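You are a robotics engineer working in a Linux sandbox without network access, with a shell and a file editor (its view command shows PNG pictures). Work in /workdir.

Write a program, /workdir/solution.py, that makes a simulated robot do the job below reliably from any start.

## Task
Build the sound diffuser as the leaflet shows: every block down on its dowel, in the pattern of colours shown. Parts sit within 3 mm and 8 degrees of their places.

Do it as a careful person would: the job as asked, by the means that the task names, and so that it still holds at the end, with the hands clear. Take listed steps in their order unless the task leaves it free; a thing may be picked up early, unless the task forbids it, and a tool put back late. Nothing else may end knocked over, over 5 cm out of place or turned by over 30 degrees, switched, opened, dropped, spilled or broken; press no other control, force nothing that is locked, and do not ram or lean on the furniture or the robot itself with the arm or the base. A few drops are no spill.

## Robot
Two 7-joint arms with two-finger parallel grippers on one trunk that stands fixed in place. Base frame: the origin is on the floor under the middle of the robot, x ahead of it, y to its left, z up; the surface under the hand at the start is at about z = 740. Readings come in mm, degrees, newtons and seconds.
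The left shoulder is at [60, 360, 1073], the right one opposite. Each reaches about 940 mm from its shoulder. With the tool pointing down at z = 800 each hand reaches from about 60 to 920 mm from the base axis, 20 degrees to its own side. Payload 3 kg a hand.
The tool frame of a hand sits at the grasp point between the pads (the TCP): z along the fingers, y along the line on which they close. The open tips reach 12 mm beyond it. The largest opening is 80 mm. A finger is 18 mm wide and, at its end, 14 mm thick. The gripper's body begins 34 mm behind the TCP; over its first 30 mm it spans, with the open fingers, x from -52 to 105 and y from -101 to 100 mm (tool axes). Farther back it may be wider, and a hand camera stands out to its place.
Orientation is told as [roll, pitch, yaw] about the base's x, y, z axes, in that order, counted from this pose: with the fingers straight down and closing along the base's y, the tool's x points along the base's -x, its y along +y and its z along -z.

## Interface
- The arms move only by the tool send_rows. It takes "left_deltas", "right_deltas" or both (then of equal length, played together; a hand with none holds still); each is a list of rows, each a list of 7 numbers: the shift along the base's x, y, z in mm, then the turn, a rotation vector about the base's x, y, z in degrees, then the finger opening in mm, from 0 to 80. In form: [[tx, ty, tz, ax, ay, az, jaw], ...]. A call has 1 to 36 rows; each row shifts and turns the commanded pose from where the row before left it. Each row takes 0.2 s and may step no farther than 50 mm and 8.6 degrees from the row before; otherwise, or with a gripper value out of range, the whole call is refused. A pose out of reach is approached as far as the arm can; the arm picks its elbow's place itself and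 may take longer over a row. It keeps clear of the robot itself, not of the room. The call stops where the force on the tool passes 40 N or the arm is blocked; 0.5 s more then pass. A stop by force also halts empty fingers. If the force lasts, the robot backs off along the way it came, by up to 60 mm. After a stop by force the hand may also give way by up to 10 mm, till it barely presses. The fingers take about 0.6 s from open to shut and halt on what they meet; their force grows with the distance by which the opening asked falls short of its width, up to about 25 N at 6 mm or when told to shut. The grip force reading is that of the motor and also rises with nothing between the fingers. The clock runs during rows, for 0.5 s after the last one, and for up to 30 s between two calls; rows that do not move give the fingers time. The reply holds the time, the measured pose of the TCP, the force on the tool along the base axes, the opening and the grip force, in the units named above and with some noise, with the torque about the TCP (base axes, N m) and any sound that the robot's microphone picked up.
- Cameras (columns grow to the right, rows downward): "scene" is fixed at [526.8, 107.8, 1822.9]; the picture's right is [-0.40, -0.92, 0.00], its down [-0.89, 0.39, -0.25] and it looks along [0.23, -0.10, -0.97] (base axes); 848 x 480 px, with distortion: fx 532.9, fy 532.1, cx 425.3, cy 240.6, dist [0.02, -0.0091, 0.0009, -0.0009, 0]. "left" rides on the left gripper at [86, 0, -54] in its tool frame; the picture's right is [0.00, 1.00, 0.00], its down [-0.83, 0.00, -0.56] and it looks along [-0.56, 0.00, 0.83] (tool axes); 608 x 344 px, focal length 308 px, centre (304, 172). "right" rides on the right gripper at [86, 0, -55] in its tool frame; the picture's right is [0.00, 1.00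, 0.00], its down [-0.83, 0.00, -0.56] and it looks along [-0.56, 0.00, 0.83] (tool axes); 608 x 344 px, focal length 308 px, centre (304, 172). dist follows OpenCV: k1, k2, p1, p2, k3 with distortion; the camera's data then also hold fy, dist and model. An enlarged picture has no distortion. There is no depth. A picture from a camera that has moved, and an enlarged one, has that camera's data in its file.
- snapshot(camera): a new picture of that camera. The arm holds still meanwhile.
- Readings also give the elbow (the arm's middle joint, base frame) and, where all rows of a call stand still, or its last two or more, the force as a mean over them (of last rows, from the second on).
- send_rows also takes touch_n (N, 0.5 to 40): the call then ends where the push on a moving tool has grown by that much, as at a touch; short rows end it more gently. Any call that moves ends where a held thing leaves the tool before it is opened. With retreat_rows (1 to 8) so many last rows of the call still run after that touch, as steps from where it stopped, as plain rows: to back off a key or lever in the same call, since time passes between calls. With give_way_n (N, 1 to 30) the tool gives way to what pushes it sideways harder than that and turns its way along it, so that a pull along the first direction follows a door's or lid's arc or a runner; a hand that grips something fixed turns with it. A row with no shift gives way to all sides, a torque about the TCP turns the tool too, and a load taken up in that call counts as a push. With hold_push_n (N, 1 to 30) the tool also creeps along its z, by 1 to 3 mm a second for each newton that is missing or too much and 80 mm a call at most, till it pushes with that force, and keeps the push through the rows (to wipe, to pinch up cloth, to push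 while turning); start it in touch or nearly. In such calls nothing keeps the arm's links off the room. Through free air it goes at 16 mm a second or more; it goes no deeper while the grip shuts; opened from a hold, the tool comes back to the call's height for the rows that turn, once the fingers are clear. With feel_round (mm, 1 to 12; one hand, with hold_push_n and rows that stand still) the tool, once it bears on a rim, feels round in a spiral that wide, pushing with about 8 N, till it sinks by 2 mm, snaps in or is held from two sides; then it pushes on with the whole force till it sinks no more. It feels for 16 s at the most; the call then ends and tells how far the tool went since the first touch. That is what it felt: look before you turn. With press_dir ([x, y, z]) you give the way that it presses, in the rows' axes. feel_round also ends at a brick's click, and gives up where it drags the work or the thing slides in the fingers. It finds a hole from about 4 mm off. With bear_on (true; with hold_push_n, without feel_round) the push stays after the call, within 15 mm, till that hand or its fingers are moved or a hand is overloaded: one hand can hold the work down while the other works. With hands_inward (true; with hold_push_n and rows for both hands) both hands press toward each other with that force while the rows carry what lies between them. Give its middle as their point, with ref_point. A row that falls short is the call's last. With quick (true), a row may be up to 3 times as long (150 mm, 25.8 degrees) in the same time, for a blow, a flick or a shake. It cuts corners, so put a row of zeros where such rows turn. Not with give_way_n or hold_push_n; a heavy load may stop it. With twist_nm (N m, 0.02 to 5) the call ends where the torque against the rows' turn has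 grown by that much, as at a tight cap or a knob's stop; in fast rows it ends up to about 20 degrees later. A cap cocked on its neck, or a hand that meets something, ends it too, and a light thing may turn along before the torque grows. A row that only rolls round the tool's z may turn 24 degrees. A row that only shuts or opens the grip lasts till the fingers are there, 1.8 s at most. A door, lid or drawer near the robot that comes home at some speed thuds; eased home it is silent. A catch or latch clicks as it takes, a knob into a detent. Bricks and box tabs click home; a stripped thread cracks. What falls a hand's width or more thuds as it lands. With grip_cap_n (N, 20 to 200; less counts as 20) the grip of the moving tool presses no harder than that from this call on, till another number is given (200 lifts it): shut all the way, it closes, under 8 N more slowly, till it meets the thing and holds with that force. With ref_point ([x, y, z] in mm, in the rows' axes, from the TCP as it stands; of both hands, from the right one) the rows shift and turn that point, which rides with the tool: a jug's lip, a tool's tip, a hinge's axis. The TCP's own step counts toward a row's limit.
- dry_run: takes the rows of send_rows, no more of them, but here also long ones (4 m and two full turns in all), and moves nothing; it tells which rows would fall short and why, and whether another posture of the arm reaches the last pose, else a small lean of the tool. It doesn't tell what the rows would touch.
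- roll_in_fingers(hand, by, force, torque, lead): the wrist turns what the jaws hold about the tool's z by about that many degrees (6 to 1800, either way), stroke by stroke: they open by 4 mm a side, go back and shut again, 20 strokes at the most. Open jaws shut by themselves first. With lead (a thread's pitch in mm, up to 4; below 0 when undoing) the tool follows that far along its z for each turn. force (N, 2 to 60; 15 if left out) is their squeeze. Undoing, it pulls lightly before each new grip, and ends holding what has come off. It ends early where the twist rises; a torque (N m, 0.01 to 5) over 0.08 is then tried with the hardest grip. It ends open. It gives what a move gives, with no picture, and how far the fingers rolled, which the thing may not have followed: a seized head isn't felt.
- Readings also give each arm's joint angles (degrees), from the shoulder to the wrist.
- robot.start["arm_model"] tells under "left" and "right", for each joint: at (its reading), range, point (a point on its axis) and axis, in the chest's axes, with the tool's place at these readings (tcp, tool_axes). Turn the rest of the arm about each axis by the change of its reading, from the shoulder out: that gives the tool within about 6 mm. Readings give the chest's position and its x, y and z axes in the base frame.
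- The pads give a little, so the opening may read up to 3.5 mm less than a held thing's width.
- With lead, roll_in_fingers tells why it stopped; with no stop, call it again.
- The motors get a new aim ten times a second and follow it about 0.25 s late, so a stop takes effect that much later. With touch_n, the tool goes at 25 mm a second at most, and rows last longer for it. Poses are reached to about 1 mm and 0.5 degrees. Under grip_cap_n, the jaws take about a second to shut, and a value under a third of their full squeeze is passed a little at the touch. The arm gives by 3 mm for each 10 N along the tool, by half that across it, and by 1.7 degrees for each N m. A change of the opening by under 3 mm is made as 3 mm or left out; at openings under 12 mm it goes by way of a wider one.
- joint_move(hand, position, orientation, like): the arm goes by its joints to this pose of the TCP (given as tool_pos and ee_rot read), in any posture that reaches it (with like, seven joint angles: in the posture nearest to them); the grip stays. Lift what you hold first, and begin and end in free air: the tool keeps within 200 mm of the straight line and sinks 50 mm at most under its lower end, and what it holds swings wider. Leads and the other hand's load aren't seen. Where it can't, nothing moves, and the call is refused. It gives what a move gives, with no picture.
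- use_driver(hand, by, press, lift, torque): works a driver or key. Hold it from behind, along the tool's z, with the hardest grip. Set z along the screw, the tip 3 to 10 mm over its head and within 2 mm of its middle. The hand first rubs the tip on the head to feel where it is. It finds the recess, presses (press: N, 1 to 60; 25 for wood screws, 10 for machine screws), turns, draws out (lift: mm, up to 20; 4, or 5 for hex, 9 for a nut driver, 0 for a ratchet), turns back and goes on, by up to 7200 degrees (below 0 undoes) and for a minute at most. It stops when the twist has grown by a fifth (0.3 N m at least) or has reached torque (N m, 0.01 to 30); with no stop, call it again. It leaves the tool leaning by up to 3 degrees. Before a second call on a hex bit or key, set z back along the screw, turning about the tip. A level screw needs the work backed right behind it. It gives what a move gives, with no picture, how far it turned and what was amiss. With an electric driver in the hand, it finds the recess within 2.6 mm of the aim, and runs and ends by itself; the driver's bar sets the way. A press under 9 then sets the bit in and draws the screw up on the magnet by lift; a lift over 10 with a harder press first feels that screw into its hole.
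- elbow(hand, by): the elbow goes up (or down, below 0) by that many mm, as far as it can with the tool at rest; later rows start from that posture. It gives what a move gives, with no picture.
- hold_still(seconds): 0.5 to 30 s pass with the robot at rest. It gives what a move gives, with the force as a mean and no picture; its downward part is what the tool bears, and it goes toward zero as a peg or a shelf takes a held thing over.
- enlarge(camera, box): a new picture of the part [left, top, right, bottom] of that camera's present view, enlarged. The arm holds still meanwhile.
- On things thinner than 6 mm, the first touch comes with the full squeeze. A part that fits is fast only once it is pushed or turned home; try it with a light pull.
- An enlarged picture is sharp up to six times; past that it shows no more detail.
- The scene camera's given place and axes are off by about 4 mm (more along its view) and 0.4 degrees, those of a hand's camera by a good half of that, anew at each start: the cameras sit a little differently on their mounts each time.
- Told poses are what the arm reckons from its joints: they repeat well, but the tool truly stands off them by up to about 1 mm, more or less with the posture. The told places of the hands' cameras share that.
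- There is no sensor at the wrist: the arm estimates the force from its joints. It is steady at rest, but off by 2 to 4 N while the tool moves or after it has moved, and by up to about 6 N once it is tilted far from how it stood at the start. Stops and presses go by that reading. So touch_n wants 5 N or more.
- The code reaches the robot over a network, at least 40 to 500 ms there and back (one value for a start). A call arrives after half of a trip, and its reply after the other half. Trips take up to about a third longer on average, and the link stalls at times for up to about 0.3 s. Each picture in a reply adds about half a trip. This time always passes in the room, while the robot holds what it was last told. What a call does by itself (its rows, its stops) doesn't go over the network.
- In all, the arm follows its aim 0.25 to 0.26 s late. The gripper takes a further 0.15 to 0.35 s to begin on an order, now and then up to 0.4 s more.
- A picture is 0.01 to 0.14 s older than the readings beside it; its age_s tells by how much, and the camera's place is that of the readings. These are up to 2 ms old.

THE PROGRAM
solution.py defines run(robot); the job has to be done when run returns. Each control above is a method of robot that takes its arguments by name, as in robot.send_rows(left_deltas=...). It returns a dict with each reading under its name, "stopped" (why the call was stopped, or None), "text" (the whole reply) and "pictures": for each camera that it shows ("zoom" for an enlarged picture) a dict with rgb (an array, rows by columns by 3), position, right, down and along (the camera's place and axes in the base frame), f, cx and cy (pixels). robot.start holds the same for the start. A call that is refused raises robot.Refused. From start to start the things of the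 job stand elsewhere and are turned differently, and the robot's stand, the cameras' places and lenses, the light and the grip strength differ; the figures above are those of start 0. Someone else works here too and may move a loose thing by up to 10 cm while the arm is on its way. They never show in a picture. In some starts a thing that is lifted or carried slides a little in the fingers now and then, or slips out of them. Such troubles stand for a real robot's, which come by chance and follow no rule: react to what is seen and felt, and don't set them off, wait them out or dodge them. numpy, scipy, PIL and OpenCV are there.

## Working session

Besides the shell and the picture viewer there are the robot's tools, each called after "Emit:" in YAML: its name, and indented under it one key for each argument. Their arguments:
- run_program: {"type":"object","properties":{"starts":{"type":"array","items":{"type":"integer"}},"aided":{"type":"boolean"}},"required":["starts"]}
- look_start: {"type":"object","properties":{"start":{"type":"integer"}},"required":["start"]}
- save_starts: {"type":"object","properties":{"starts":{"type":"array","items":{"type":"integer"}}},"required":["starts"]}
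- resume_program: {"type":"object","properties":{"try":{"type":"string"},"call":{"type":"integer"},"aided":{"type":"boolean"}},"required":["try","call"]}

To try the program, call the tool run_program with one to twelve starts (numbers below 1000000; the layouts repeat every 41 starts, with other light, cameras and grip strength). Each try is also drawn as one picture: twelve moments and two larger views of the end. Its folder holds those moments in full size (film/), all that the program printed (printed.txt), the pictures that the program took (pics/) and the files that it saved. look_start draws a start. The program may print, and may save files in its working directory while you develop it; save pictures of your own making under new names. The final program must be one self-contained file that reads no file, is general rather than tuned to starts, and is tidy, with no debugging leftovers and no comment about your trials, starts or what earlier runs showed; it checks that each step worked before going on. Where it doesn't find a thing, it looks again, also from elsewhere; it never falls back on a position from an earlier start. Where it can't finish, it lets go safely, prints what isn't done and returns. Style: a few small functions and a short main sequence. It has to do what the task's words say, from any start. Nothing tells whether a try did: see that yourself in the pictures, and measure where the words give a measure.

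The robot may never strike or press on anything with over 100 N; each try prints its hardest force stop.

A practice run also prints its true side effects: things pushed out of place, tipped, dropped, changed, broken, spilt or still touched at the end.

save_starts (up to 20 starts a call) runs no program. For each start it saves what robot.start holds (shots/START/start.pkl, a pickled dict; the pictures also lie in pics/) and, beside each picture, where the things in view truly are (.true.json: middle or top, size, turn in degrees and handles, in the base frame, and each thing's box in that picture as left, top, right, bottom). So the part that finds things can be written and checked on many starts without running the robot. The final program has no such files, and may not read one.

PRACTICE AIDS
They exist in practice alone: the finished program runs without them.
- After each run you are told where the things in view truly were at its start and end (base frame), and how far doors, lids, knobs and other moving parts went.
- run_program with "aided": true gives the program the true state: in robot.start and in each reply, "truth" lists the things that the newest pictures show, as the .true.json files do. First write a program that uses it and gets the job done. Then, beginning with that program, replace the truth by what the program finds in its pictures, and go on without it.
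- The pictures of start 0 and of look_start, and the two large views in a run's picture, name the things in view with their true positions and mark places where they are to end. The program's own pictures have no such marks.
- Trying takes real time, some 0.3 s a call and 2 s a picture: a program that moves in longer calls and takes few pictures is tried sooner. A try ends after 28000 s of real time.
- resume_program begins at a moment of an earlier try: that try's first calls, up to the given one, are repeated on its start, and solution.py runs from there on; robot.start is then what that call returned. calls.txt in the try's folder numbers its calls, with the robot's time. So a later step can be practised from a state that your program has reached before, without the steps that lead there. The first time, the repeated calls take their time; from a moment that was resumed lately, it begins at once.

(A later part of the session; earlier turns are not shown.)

```bash
cd /workdir && cat src/e_arm.py src/f_planning.py
```

```text
# ---------------------------------------------------------------- the arms

class Arm:
    """One arm with its gripper and camera."""

    def __init__(self, robot, side):
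        self.robot, self.side, self.sign = robot, side, 1 if side == 'left' else -1
        self.shoulder = np.array([60, 360 * self.sign, 1073.])
        self.reading, self.jaw = robot.start, 80.
        self.told_mount = self.mount = self.grey = None

    @property
    def at(self):
        return pose(self.reading[self.side + '_tool_pos'], self.reading[self.side + '_ee_rot'])

    @property
    def opening(self):
        return self.reading[self.side + '_opening']

    def wrist(self, poses):
        """The last joint's angle from the middle of its range, and the yaw at that middle."""
        x, y = np.moveaxis(poses[..., :2, 3] - self.shoulder[:2], -1, 0)
        middle = np.degrees(np.arctan2(y, x)) - 45 * self.sign
        yaw = np.degrees(np.arctan2(-poses[..., 0, 1], poses[..., 1, 1]))
        return (yaw - middle + 180) % 360 - 180, middle

    def stretch(self, poses):
        """Distance of the wrist from the shoulder."""
        up = poses[..., :3, 2]
        offset = poses[..., :3, 3] + 207 * up - self.shoulder
        return np.hypot((offset * up).sum(-1), norm(np.cross(offset, up), axis=-1) - 88)

    def reaches(self, poses, middle):
        """Whether the hand gets there with the wrist clear of the other arm and of the room."""
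        stretch = np.maximum(self.stretch(poses), self.stretch(raised(poses, 150)))
        outward = self.sign * (poses[..., 1, 3] + 207 * poses[..., 1, 2] - middle)
        return ((stretch < STRETCH) & (lean(poses) < 65) & (outward > -260) & (outward < 520) &
                (abs(self.wrist(poses)[0]) < 148 - .6 * lean(poses)))

    def rows(self, targets, step):
        """Rows from the present pose through the targets, the wrist staying within its range."""
        last = self.at
        for target in targets:
            ends = [np.r_[at[:3, 3], angles_of(at)[:2], sum(self.wrist(at))] for at in (last, target)]
            shift, turn = norm((ends[1] - ends[0]).reshape(2, 3), axis=1)
            for state in np.linspace(*ends, 1 + int(np.ceil(max(shift / step, turn / 8))))[1:]:
                at = pose(state[:3], state[3:])
                turn = Rotation.from_matrix((at @ inv(last))[:3, :3]).as_rotvec(degrees=True)
                yield [*(at - last)[:3, 3].tolist(), *turn.tolist(), self.jaw]
                last = at
        yield [0.] * 6 + [self.jaw]

    def move(self, *targets, step=45, **options):
        """Moves through the targets; gives the reason if it was stopped."""
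        rows = list(self.rows(targets, step))
        for first in range(0, len(rows), 36):
            self.reading = self.robot.send_rows(**{self.side + '_deltas': rows[first:first + 36]}, **options)
            if self.reading['stopped']:
                return self.reading['stopped']
        return None

    def go(self, *targets, **options):
        stop = self.move(*targets, **options)
        require(not stop, f'the {self.side} arm {stop}')
        require(norm((self.at - targets[-1])[:3, 3]) < 6, f'the {self.side} arm fell short')

    def set_jaw(self, opening):
        self.jaw = float(opening)
        self.move()

    def calibrate(self):
        self.reading = self.robot.hold_still(seconds=.5)
        picture = self.robot.snapshot(camera=self.side)['pictures'][self.side]
        self.told_mount = inv(self.at) @ camera_pose(picture)
        self.mount, self.grey = true_mount(picture, self.told_mount), table_grey(picture['rgb'])

    def look(self, box=None):
        picture = (self.robot.enlarge(camera=self.side, box=box)['pictures']['zoom'] if box else
                   self.robot.snapshot(camera=self.side)['pictures'][self.side])
        hand = camera_pose(picture) @ inv(self.told_mount)
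        return View(picture, hand @ self.mount, hand, self.opening, self.grey)


# ---------------------------------------------------------------- planning

@dataclass
class Table:
    """What is known of the things on the table."""
    pattern: dict = None
    leaflet: Box = None
    frame: np.ndarray = None
    middle: float = 0.
    ground: np.ndarray = None
    trays: list = field(default_factory=list)
    blocks: list = field(default_factory=list)
    placed: dict = field(default_factory=dict)
    last_spot: np.ndarray = None
    setbacks: int = 0  # since a block was last set in

    def empty_cells(self, colour=None):
        return [cell for cell in CELLS if cell not in self.placed and colour in (None, self.pattern[cell])]

    def missing(self, colour):
        return len(self.empty_cells(colour)) - sum(block.kind == colour for block in self.blocks)

    def loose(self, without=None):
        return [block for block in self.blocks if block is not without]

    def things(self, without=None):
        return [self.leaflet] + self.loose(without) + moved(frame_boxes(self.placed), self.frame)

    def stands(self, block):
        """Whether a block is upright on the table or a tray."""
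        foot = block.centre[2] - block.half[2]
        return lean(block.at) < 4 and abs(foot - level(block.centre, self.trays)) < 4


@dataclass
class Plan:
    """How an arm takes a block to its target; grip is the hand's pose on the block."""
    score: float
    arm: Arm
    block: Box
    start: np.ndarray
    grip: np.ndarray
    target: np.ndarray
    cell: tuple
    in_the_way: Box


def grips(colour, standing):
    """Poses of the hand on a block, and how awkward each is."""
    block = block_at(colour, np.eye(4))
    top = block.half[2] - min(9, HEIGHT[colour] - 24)
    if standing:
        choices = itertools.product(range(-36, 37, 12), (0, -6, 6, -11, 11), (top, top + 3, top + 6))
    else:
        choices = itertools.product(range(-180, 180, 6), range(-18, 19, 6), (0, top, -top, top + 5, -top - 5))
    poses = np.array([pose((shift, 0, z), (0, tilt, 0)) for tilt, shift, z in choices])
    inset = (block.half - abs(poses @ (0, 0, -5, 1))[:, :3]).min(1)
    poses = poses[(inset > 5) & (gaps(poses, hand_boxes(80), [block])[:, 0] > 4)]
    return poses, abs(poses[:, 0, 3]) / 4 + (abs(poses[:, 2, 3]) - top).clip(0) / 2.5


def room(table, arms, poses, opening, least, block):
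    """Clearance [arm, pose] of the hand, HOPELESS where clearing can't help, and the block in its way."""
    spot = poses.reshape(-1, 4, 4)[0, :3, 3]
    near = [box for box in [TABLE_TOP] + tray_boxes(table.trays) + table.things(block)
            if norm(box.centre - spot) < 260 + norm(box.half)]
    usable = np.array([arm.reaches(poses, table.middle) for arm in arms])
    gap = np.zeros((*poses.shape[:-2], len(near)))
    gap[usable.any(0)] = gaps(poses[usable.any(0)], hand_boxes(opening), near)
    usable &= gap[..., [box not in table.blocks for box in near]].min(-1) >= least
    return np.where(usable, gap.min(-1), HOPELESS), np.array(near)[gap.argmin(-1)]


def strain(arms, poses):
    return np.array([(arm.wrist(poses)[0] / 150) ** 2 + (arm.stretch(poses) / STRETCH) ** 20 +
                     lean(poses) / 12 + (lean(poses) / 55) ** 4 for arm in arms])


def plans(table, arms, blocks, targets):
    """The best way for each block, all alike, to each (cell, pose) of the targets.

    After setbacks chance has a say in the choice of arm and turn, so that a failure isn't repeated.
    """
    choices, awkward = grips(blocks[0].kind, table.stands(blocks[0]))
    random = np.random.default_rng(table.setbacks)

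    def rate(at, opening, least, plenty, block):
        poses = (at @ QUARTERS)[:, None] @ choices
        gap, limit = room(table, arms, poses, opening, least, block)
        score = np.minimum(gap, plenty) - strain(arms, poses) - (gap < least) * (80 - 3 * gap)
        score += random.uniform(0, 2 * max(table.setbacks - 1, 0), (len(arms), len(QUARTERS), 1))
        return score, np.where(gap < least, limit, None)

    ends = [rate(at, RELEASE - 1, 1, 5, blocks[0] if len(blocks) == 1 else None) for _, at in targets]
    for block in blocks:
        take, at_start = rate(block.at, APPROACH, 3, 9, block)
        for (cell, at), (put, at_end) in zip(targets, ends):
            own_side = np.array([arm.sign * at[1, 3] / 300 for arm in arms])
            scores = take[:, :, None] + put[:, None] - awkward + own_side[:, None, None, None]
            a, i, j, g = np.unravel_index(scores.argmax(), scores.shape)
            yield Plan(scores.max() - lean(at) / 3, arms[a], block, block.at @ QUARTERS[i], choices[g],
                       at @ QUARTERS[j], cell, at_start[a, i, g] or at_end[a, j, g])


def free_spots(table, block, keep_clear=()):
    """Roomy places to stand a block where both arms reach; a fallen one may be laid there too."""
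    points = MAP[::7, ::7][table.ground[::7, ::7]]
    floors = np.array([pose((*point, level(point, table.trays))) for point in points])
    post = span('post', (-20, -20, 0), (20, 20, 100))
    gap = gaps(floors, [post], [table.leaflet, frame_body(table.frame), *table.loose(block), *keep_clear]).min(1)
    score = np.minimum(gap, 90) - norm(points - (480, 0), axis=1) / 8
    score[(gap < 35) | (norm(points - block.centre[:2], axis=1) < 50)] = -np.inf
    attitudes = [pose((0, 0, block.half[2]))]
    if not table.stands(block):
        attitudes += [pose((0, 0, WIDTH / 2), (0, -90, yaw)) for yaw in (-40, 40)]
    spots = []
    while len(spots) < 8 * len(attitudes) and np.isfinite(score.max()):
        spots += [(None, floors[score.argmax()] @ attitude) for attitude in attitudes]
        score[norm(points - points[score.argmax()], axis=1) < 100] = -np.inf
    require(spots, 'there is no room to stand a block')
    return spots


def best_plan(table, arms, blocks, targets, keep_clear=(), depth=0):
    """A move to one of the targets or, failing that, one that makes way for it."""
    plan = max(plans(table, arms, blocks, targets), key=lambda plan: plan.score)
    if plan.in_the_way is None:
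        return plan
    require(depth < 3, f'a {plan.block.kind} block cannot be gripped')
    block = plan.in_the_way if plan.score > HOPELESS else plan.block
    return best_plan(table, arms, [block], free_spots(table, block, keep_clear), keep_clear, depth + 1)


def next_plan(table, arms):
    """Stands up what has fallen; else sets in a block of the colour whose turn it is."""
    for block in table.blocks:
        if not table.stands(block):
            return best_plan(table, arms, [block], free_spots(table, block))
    colour = next(colour for colour in HEIGHT if table.empty_cells(colour))
    blocks = [block for block in table.blocks if block.kind == colour]
    require(blocks, f'no {colour} block is in sight')
    seats = [(cell, table.frame @ seat(cell, colour)) for cell in table.empty_cells(colour)]
    return best_plan(table, arms, blocks, seats)


def frame_body(at):
    return Box('frame', raised(at, 18), np.append(FRAME_HALF, 15))


def along(at, shift):
    return np.array([pose(part * shift) @ at for part in np.linspace(0, 1, 16)])


def plan_pull(table, arms):
    """The shift that best brings the empty cells into reach, and the blocks in its way."""
    seats = np.array([table.frame @ cell_pose(cell, 120) for cell in table.empty_cells()])
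    things = [table.leaflet] + table.trays + table.blocks
    fixed = np.array([thing not in table.blocks for thing in things])
    near_edge = max(MAP[table.ground.mean(1) > .2, 0, 0].min() - 25, 330)
    options = []
    for shift in map(np.array, itertools.product(range(0, -330, -15), range(-60, 61, 12), [0])):
        gap = gaps(along(table.frame, shift), [frame_body(np.eye(4))], things)
        pinched = gap.min(0) < np.minimum(gap[0] - .5, np.where(fixed, 8, 15))
        if not shift.any() or not (pinched[fixed].any() or
                                   (frame_body(table.frame).corners + shift)[:, 0].min() < near_edge):
            far = np.array([arm.stretch(pose(shift) @ seats) > STRETCH - 15 for arm in arms])
            cost = .3 * far.sum() + 3 * far.all(0).sum() + 2 * pinched.sum() + norm(shift) / 100 + shift.any()
            options.append((cost, shift, list(itertools.compress(things, pinched))))
    return min(options, key=lambda option: option[0])[1:]


def rim_grips():
    """Poses of the hand astride the rim, between two dowels."""
    (a, b), z = FRAME_HALF - RIM / 2, FLOOR_TOP + 13.5
    spots = [(k * PITCH, s * b, 0) for k in range(-2, 3) for s in (-1, 1)]
    spots += [(s * a, k * PITCH / 2, 90) for k in (-1, 1) for s in (-1, 1)]
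    return [pose((x, y, z), (0, 0, yaw + flip)) for x, y, yaw in spots for flip in (0, 180)]


def plan_rim_grip(table, arms, shift):
    """The arm and grip that pull the frame most nearly through its middle, if any is free."""
    inside = [box for box in frame_boxes(table.placed) if box.kind in HEIGHT] + [TABLE_TOP]
    options = []
    for arm, grip in itertools.product(arms, rim_grips()):
        path, hand = along(table.frame @ grip, shift), hand_boxes(RIM_OPENING)
        gap = min(gaps(path, hand, [table.leaflet] + tray_boxes(table.trays) + table.blocks).min(),
                  gaps(grip[None], hand, inside).min())
        if gap > 2 and arm.reaches(path, table.middle).all():
            lever = norm(np.cross((path[0] - table.frame)[:3, 3] * (1, 1, 0), unit(shift)))
            options.append((lever / 15 - min(gap, 10) / 3 + strain([arm], path).max(), arm, grip))
    return min(options, key=lambda option: option[0], default=(0, None, None))[1:]
```

```bash
cd /workdir && cat src/g_actions.py src/z_debug.py
```

```text
# ---------------------------------------------------------------- moving and looking

def travel(arm, table, target, held=()):
    """Up, across over everything, to above the target; turns are made away from the leaflet."""
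    body = hand_boxes(80) + list(held)
    hang = max(-(box.corners @ at[2, :3]).min() for box in body for at in (arm.at, target))
    height = TABLE + FLOOR_TOP + max(HEIGHT.values()) + 25 + hang
    limit = min(720, table.leaflet.corners[:, 0].min() - 130) if table.leaflet else 720
    ends = [at_height(at, max(height, at[2, 3])) for at in (arm.at, target)]
    back = [pose((min(0, limit - at[0, 3]), 0, 0)) @ at for at in ends]
    arm.go(ends[0], *back, ends[1], step=30 if held else 45)


def make_way(arms, table, working):
    for arm in arms:
        rest = pose((600, table.middle + 400 * arm.sign, 1050))
        if arm is not working and norm(arm.at - rest) > 5:
            travel(arm, table, rest)


def look_over(arms, table):
    """Pictures of the whole table, from somewhat different places after each setback."""
    aside = pose((-20 * (table.setbacks % 3), 0, 25 * (table.setbacks % 2)))
    views = []
    for arm in arms:
        make_way(arms, table, arm)
        arm.jaw = 80.
        for x, y, z, pitch, yaw in VIEWPOINTS:
            travel(arm, table, aside @ pose((x, table.middle + y * arm.sign, z), (0, pitch, yaw)))
            if arm.mount is None:
                arm.calibrate()
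            views.append(arm.look())
    return views


def look_round(arms, table, spot):
    """Close pictures of a spot from all the sides that the nearer arm gets to."""
    arm = arms[int(spot[1] < table.middle)]
    make_way(arms, table, arm)
    arm.jaw = 80.
    stations = np.array([pose((*spot[:2], max(905, spot[2] + 120)), (0, 0, yaw)) @ pose((-back, 0, 0), (0, pitch, 0))
                         for yaw, back, pitch in zip(range(0, 360, 45), [100, 10] * 4, [0, 15] * 4)])
    clear = gaps(stations, hand_boxes(80), [table.leaflet])[:, 0] > 25
    stations = stations[clear & arm.reaches(stations, table.middle)]
    views = []
    for station in stations[arm.wrist(stations)[0].argsort()]:
        travel(arm, table, station)
        views.append(arm.look())
    return views


def read_leaflet(arms, table):
    """Reads the pattern twice, the second time enlarged."""
    arm = arms[1]
    make_way(arms, table, arm)
    for x, y in ((600, 0), (540, -80), (640, 80), (640, -150)):
        travel(arm, table, pose((x, table.middle + y, 1100), (0, -22, 0)))
        view = arm.look()
        misfit, pattern, corners, paper = find_panel(view)
        if misfit < 0:
            box = np.r_[corners.min(0) - 30, corners.max(0) + 30].clip(0, view.labels.shape[::-1] * 2)
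            if find_panel(arm.look(box.astype(int).tolist()))[1] == pattern:
                table.pattern, table.leaflet = pattern, leaflet_box(view, corners, paper)
                return
    raise Setback('the leaflet could not be read')


def examine(arms, table, colour, spot, far_views=()):
    """Looks closely for a block at a spot and notes it, as set in if it is down in a cell of its colour."""
    views = look_round(arms, table, spot)
    block = find_stray(views if len(views) > 3 else views + list(far_views), colour, spot, table.things())
    if block is None:
        return
    for cell in table.empty_cells(colour):
        offset = inv(table.frame @ seat(cell, colour)) @ block.at
        if norm(offset[:3, 3]) < 3.5 and lean(offset) < 4 and abs((angles_of(offset)[2] + 45) % 90 - 45) < 5:
            table.placed[cell] = colour
            return
    if table.stands(block):
        place = (*block.centre[:2], level(block.centre, table.trays) + block.half[2])
        block.at = pose(place, (0, 0, angles_of(block.at)[2]))
    table.blocks.append(block)


def survey(arms, table):
    """Finds the frame and the loose blocks; what has changed since the last time is examined."""
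    views = look_over(arms, table)
    if table.frame is None:
        table.trays = find_trays(views)
        if len(table.trays) == 2:
            table.middle = np.mean([tray.centre[1] for tray in table.trays])
        read_leaflet(arms, table)
        table.frame = find_frame(views, table.placed)
        wanted = {colour: table.missing(colour) for colour in HEIGHT}
        table.blocks = find_standing(views, wanted, table.trays, [table.leaflet, frame_body(table.frame)])
    else:
        table.frame = find_frame(views, table.placed, table.frame)
        table.blocks = [block for block in table.blocks if still_there(views, block, table.things(block))]
    table.ground = find_ground(views)
    for colour in reversed(HEIGHT):
        spots = stray_spots(views, colour, table.things(), table.last_spot)
        for _ in range(table.missing(colour) + 2):
            if table.missing(colour):
                examine(arms, table, colour, next(spots), views)


# ---------------------------------------------------------------- handling

def holds_block(arm):
    return arm.jaw == 0 and abs(arm.opening - WIDTH) < 4


def withdrawn(at, distance):
    """The hand drawn up from a grip, its pads keeping in their planes."""
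    return pose(distance * unit(np.array([0, 0, 1]) - at[:3, 1] * at[2, 1])) @ at


def pick(table, plan):
    """Takes the block, looking at it from on high and again from just above it."""
    arm, block = plan.arm, replace(plan.block, at=plan.start)
    table.blocks.remove(plan.block)
    arm.jaw = APPROACH
    travel(arm, table, withdrawn(block.at @ plan.grip, 40))
    for distance in (40, 0):
        seen, support = refit([arm.look()], block, (2.5, 2.5, 1.5, 0, 0, 5), table.things(), 16)
        require(support > .5 and norm(seen.centre - block.centre) < 9, f'a {block.kind} block is not where it was')
        block.at = at_height(seen.at, block.centre[2])
        grasp = block.at @ plan.grip
        arm.go(at_height(withdrawn(grasp, 40), arm.at[2, 3]), withdrawn(grasp, distance), touch_n=9)
    arm.set_jaw(0)
    require(holds_block(arm), f'the fingers missed a {block.kind} block')
    return replace(block, at=inv(arm.at) @ block.at)


def check_hold(arm, view, held):
    """The held block in the hand's frame, as the picture shows it."""
    require(holds_block(arm), f'a {held.kind} block slipped out')
    at, support = fit([view], [held], view.hand, (2, .6, 2, .3, 1.2, .4), reach=24)
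    return moved([held], inv(view.hand) @ at)[0] if support > .4 else held


def check_frame(table, view, others, doubt):
    at, support = fit([view], frame_boxes(table.placed), table.frame, doubt, others, 16)
    require(support > .5 and norm((at - table.frame)[:3, 3]) < 12, 'the frame is not where it was')
    table.frame = at_height(at, TABLE)
    return at


def lower(arm, target):
    """Eases the held block down on to the target; gives how far short of it it stopped."""
    arm.move(raised(target, -3), step=2.5, touch_n=9)
    require(holds_block(arm), 'a block slipped out')
    return arm.at[2, 3] - target[2, 3]


def settle(arm, home):
    """Lowers the held block on its dowel, feeling round where it catches; tells if it is down."""
    if lower(arm, home) > 9:
        arm.move(hold_push_n=10, feel_round=4, press_dir=[0, 0, -1])
        return lower(arm, at_height(arm.at, home[2, 3])) < 3.5
    return arm.at[2, 3] - home[2, 3] < 3.5


def release(arm):
    arm.set_jaw(RELEASE)
    require(arm.opening > WIDTH + 2, 'the fingers did not open')
    arm.go(raised(arm.at, 35), step=18)


def insert(table, plan, held):
    """Lines the block up over its dowel, by pictures that show both, and lowers it home."""
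    arm, place = plan.arm, inv(table.frame) @ plan.target
    around = [HEIGHT[colour] for cell, colour in table.placed.items()
              if norm(np.subtract(cell, plan.cell)) < 2]
    entry = max(around + [DOWEL_TOP - FLOOR_TOP]) + 7
    travel(arm, table, plan.target @ inv(held.at), [held])
    for _ in range(5):
        view = arm.look()
        held = check_hold(arm, view, held)
        frame = check_frame(table, view, table.loose() + moved([held], view.hand), (2, 2, 1.5, .15, .15, 1))
        home = at_height(table.frame, (frame[2, 3] + TABLE) / 2) @ place @ inv(held.at)
        close = norm((raised(home, entry) - arm.at)[:3, 3]) < 5
        arm.go(at_height(home, max(arm.at[2, 3], home[2, 3] + entry)), raised(home, entry), step=25)
        if close and settle(arm, home):
            release(arm)
            table.placed[plan.cell], table.setbacks = held.kind, 0
            return
        arm.go(at_height(arm.at, home[2, 3] + entry), step=10)
    raise Setback(f'a {held.kind} block would not go down on its dowel')


def put_down(table, arm, held, target):
    """Sets the held block down on a free place."""
    travel(arm, table, target @ inv(held.at), [held])
    home = target @ inv(check_hold(arm, arm.look(), held).at)
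    arm.go(at_height(home, arm.at[2, 3]), raised(home, 15), touch_n=9)
    lower(arm, home)
    release(arm)


def carry_out(table, arms, plan):
    make_way(arms, table, plan.arm)
    table.last_spot = plan.block.centre
    held = pick(table, plan)
    try:
        if plan.cell is not None:
            return insert(table, plan, held)
        put_down(table, plan.arm, held, plan.target)
    except Setback:
        table.last_spot = plan.arm.at[:3, 3]
        if holds_block(plan.arm):
            table.last_spot = plan.block.centre
            put_down(table, plan.arm, held, plan.start)
        raise
    table.last_spot = plan.target[:3, 3]
    if table.stands(plan.block):
        table.blocks.append(replace(held, at=plan.target))
    else:
        examine(arms, table, held.kind, table.last_spot)
        require(not table.missing(held.kind), f'a {held.kind} block is not where it was put')


def pull_frame(table, arms):
    """Draws the frame nearer by its rim where cells are out of reach, clearing its way first."""
    shift, in_the_way = plan_pull(table, arms)
    if not shift.any():
        return
    lane = [frame_body(at) for at in along(table.frame, shift)]
    while any(block in table.blocks for block in in_the_way):
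        block = next(block for block in in_the_way if block in table.blocks)
        carry_out(table, arms, best_plan(table, arms, [block], free_spots(table, block, lane), lane))
    arm, grip = plan_rim_grip(table, arms, shift)
    if arm is None:
        return
    make_way(arms, table, arm)
    arm.jaw = RIM_OPENING
    travel(arm, table, table.frame @ grip)
    for lift in (40, 0):
        check_frame(table, arm.look(), table.loose(), (3, 3, 0, 0, 0, 1))
        arm.go(at_height(table.frame @ grip, arm.at[2, 3]), raised(table.frame @ grip, lift), touch_n=9)
    arm.set_jaw(0)
    require(abs(arm.opening - RIM) < 4, 'the fingers missed the rim')
    arm.go(pose(shift) @ arm.at, step=8, touch_n=20)
    arm.set_jaw(RIM_OPENING)
    table.frame = pose(shift) @ table.frame
    travel(arm, table, arm.at)
    check_frame(table, arm.look(), table.loose(), (3, 3, 0, 0, 0, 2))


def back_off(arm):
    """Sets down what a hand still holds, lets go and takes the hand straight up."""
    if holds_block(arm):
        arm.move(at_height(arm.at, TABLE + 15), step=5, touch_n=9)
    if arm.jaw == 0:
        arm.set_jaw(min(80., arm.opening + 6))
    arm.move(at_height(arm.at, max(arm.at[2, 3], 930)), step=20)


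# ---------------------------------------------------------------- the job

def build(arms, table):
    survey(arms, table)
    if table.empty_cells() and all(map(table.stands, table.blocks)):
        pull_frame(table, arms)
    for _ in range(3 * len(CELLS)):
        if table.empty_cells():
            carry_out(table, arms, next_plan(table, arms))
    require(not table.empty_cells(), 'the blocks keep getting in the way')


def run(robot):
    arms, table = [Arm(robot, 'left'), Arm(robot, 'right')], Table()
    while table.setbacks < PATIENCE:
        try:
            build(arms, table)
            make_way(arms, table, None)
            break
        except (Setback, robot.Refused) as trouble:
            print(f'Setback: {trouble}.')
            table.setbacks += 1
            for arm in arms:
                back_off(arm)
    if table.empty_cells():
        print('Not done: no block is set in at (row, column)', *table.empty_cells())


# ======== debug wrapper
DROPS = {}
import pickle, builtins, time as _time
_log=open('log.txt','w')
def dprint(*a,**k): builtins.print(*a,**k,file=_log,flush=True)
def print(*a,**k): builtins.print(_n[0],*[str(x)[:110] for x in a],**k); dprint('##',_n[0],*a,**k)
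np.set_printoptions(precision=2, suppress=True, linewidth=220)
import warnings; warnings.simplefilter('ignore')
def six(m): return np.r_[m[:3,3], angles_of(m)]
def plain(bs): return [(b.kind,b.at,b.half,b.radius) for b in bs]
_n=[0]; _E=[1e3]; _T=[None]; _drop=[None]; _ins=[0]
_look=Arm.look
def look(self,box=None):
    v=_look(self,box); v.n=_n[0]
    pickle.dump((v.matrix,v.hand,self.opening,v.grey),open('view_%04d.pkl'%v.n,'wb'))
    return v
Arm.look=look
_fit=fit; _quiet=[0]
def fit(views, parts, at, doubt, others=(), reach=10):
    r=_fit(views, parts, at, doubt, others, reach)
    if len(views)==1 and not _quiet[0]:
        dprint('   fit',_n[0],parts[0].kind,six(inv(at)@r[0]),'%.2f'%r[1]); pickle.dump((plain(parts),at,doubt,plain(others),reach),open('fit_%04d_%s.pkl'%(_n[0],parts[0].kind),'wb'))
    return r
_move=Arm.move
def move(self,*t,**k):
    r=_move(self,*t,**k); d=self.reading; s=self.side
    if s=='left' and _T[0] and _T[0].frame is not None: _E[0]=min(_E[0],_T[0].middle+640-d['left_elbow'][1])
    extra=[l[:150] for l in d['text'].split('\n') if l and not l.startswith(('left_','right_','chest','time','left joints','right joints','stopped'))]
    aim=t[-1] if t else self.at
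    if r or k.get('touch_n') or extra or norm((self.at-aim)[:3,3])>4:
        dprint('  mv',_n[0],s[0],'t%.0f'%d['time'],six(self.at).round(1),'err',(six(self.at)-six(aim)).round(1)[:3],'F',d[s+'_wrist_force'],'w',d[s+'_opening'],(r or '')[:70],extra or '')
    return r
Arm.move=move
_rows=Arm.rows
def rows(self,targets,step):
    R=list(_rows(self,targets,step))
    if _drop[0] is not None and self.jaw==0 and len(R)>8:
        for r in R[int(_drop[0]*(len(R)-1)):]: r[6]=52.
        R+=[[0.]*6+[52.]]*2+[[0.]*7]*4; _drop[0]=None
    return R
Arm.rows=rows
_insert=insert
def insert(table,plan,held):
    _ins[0]+=1; _drop[0]=DROPS.get(_ins[0]); return _insert(table,plan,held)
_carry=carry_out
def carry_out(table,arms,p):
    dprint('PLAN',_n[0],p.arm.side,p.block.kind,p.block.centre.round(),'->',p.cell,p.target[:3,3].round(),'lean %.0f>%.0f'%(lean(p.start),lean(p.target)),'grip',six(p.grip)[[0,2]],'%.0f>%.0f'%(lean(p.start@p.grip),lean(p.target@p.grip)),'score %.1f'%p.score,'wall %.0f'%_E[0])
    _carry(table,arms,p)
_pp=plan_pull
def plan_pull(t,a):
    r=_pp(t,a); dprint('PULL',six(t.frame),r[0],[b.centre.round() for b in r[1]]); return r
_lk=likeliest
def likeliest(*a):
    _quiet[0]+=1; r=_lk(*a); _quiet[0]-=1
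    if r[0]>.25 or a[2][3]: dprint('%s %.2f'%(r[1].kind[:2],r[0]),r[1].centre[:2].round().astype(int),end='; ')
    return r
_fs=find_stray
def find_stray(views,colour,spot,known):
    pickle.dump(([v.n for v in views],colour,spot,plain(known)),open('stray_%04d.pkl'%_n[0],'wb')); t0=_time.time()
    dprint('\nSTRAY',_n[0],colour,spot,len(views),end=' '); b=_fs(views,colour,spot,known)
    dprint(b and (six(b.at).round(),'lean %.0f'%lean(b.at),'hole %.2f %.2f'%(hole_sign(views,b,known),hole_sign(views,replace(b,at=b.at@pose(angles=(180,0,0))),known))),'%.0fs'%(_time.time()-t0))
    return b
_ss=stray_spots
def stray_spots(views,colour,known,near):
    if _T[0].missing(colour): pickle.dump(([v.n for v in views],colour,plain(known),near),open('spots_%04d_%s.pkl'%(_n[0],colour),'wb'))
    return _ss(views,colour,known,near)
_sv=survey
def survey(arms,table):
    _T[0]=table; _sv(arms,table); dprint('\nSURVEY',_n[0],len(table.blocks),len(table.placed))
class Counter:
    Refused=Exception
    def __init__(s,r): s.r=r; s.start=r.start; s.Refused=r.Refused
    def __getattr__(s,k):
        def f(**kw):
            _n[0]+=1; return getattr(s.r,k)(**kw)
        return f
_run=run
def run(robot):
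    _run(Counter(robot)); t=_T[0]; print('wall %.0f'%_E[0],'cpu %.0f'%_time.process_time())
    pickle.dump((t.frame,t.placed,plain(t.blocks)),open('end.pkl','wb'))
```

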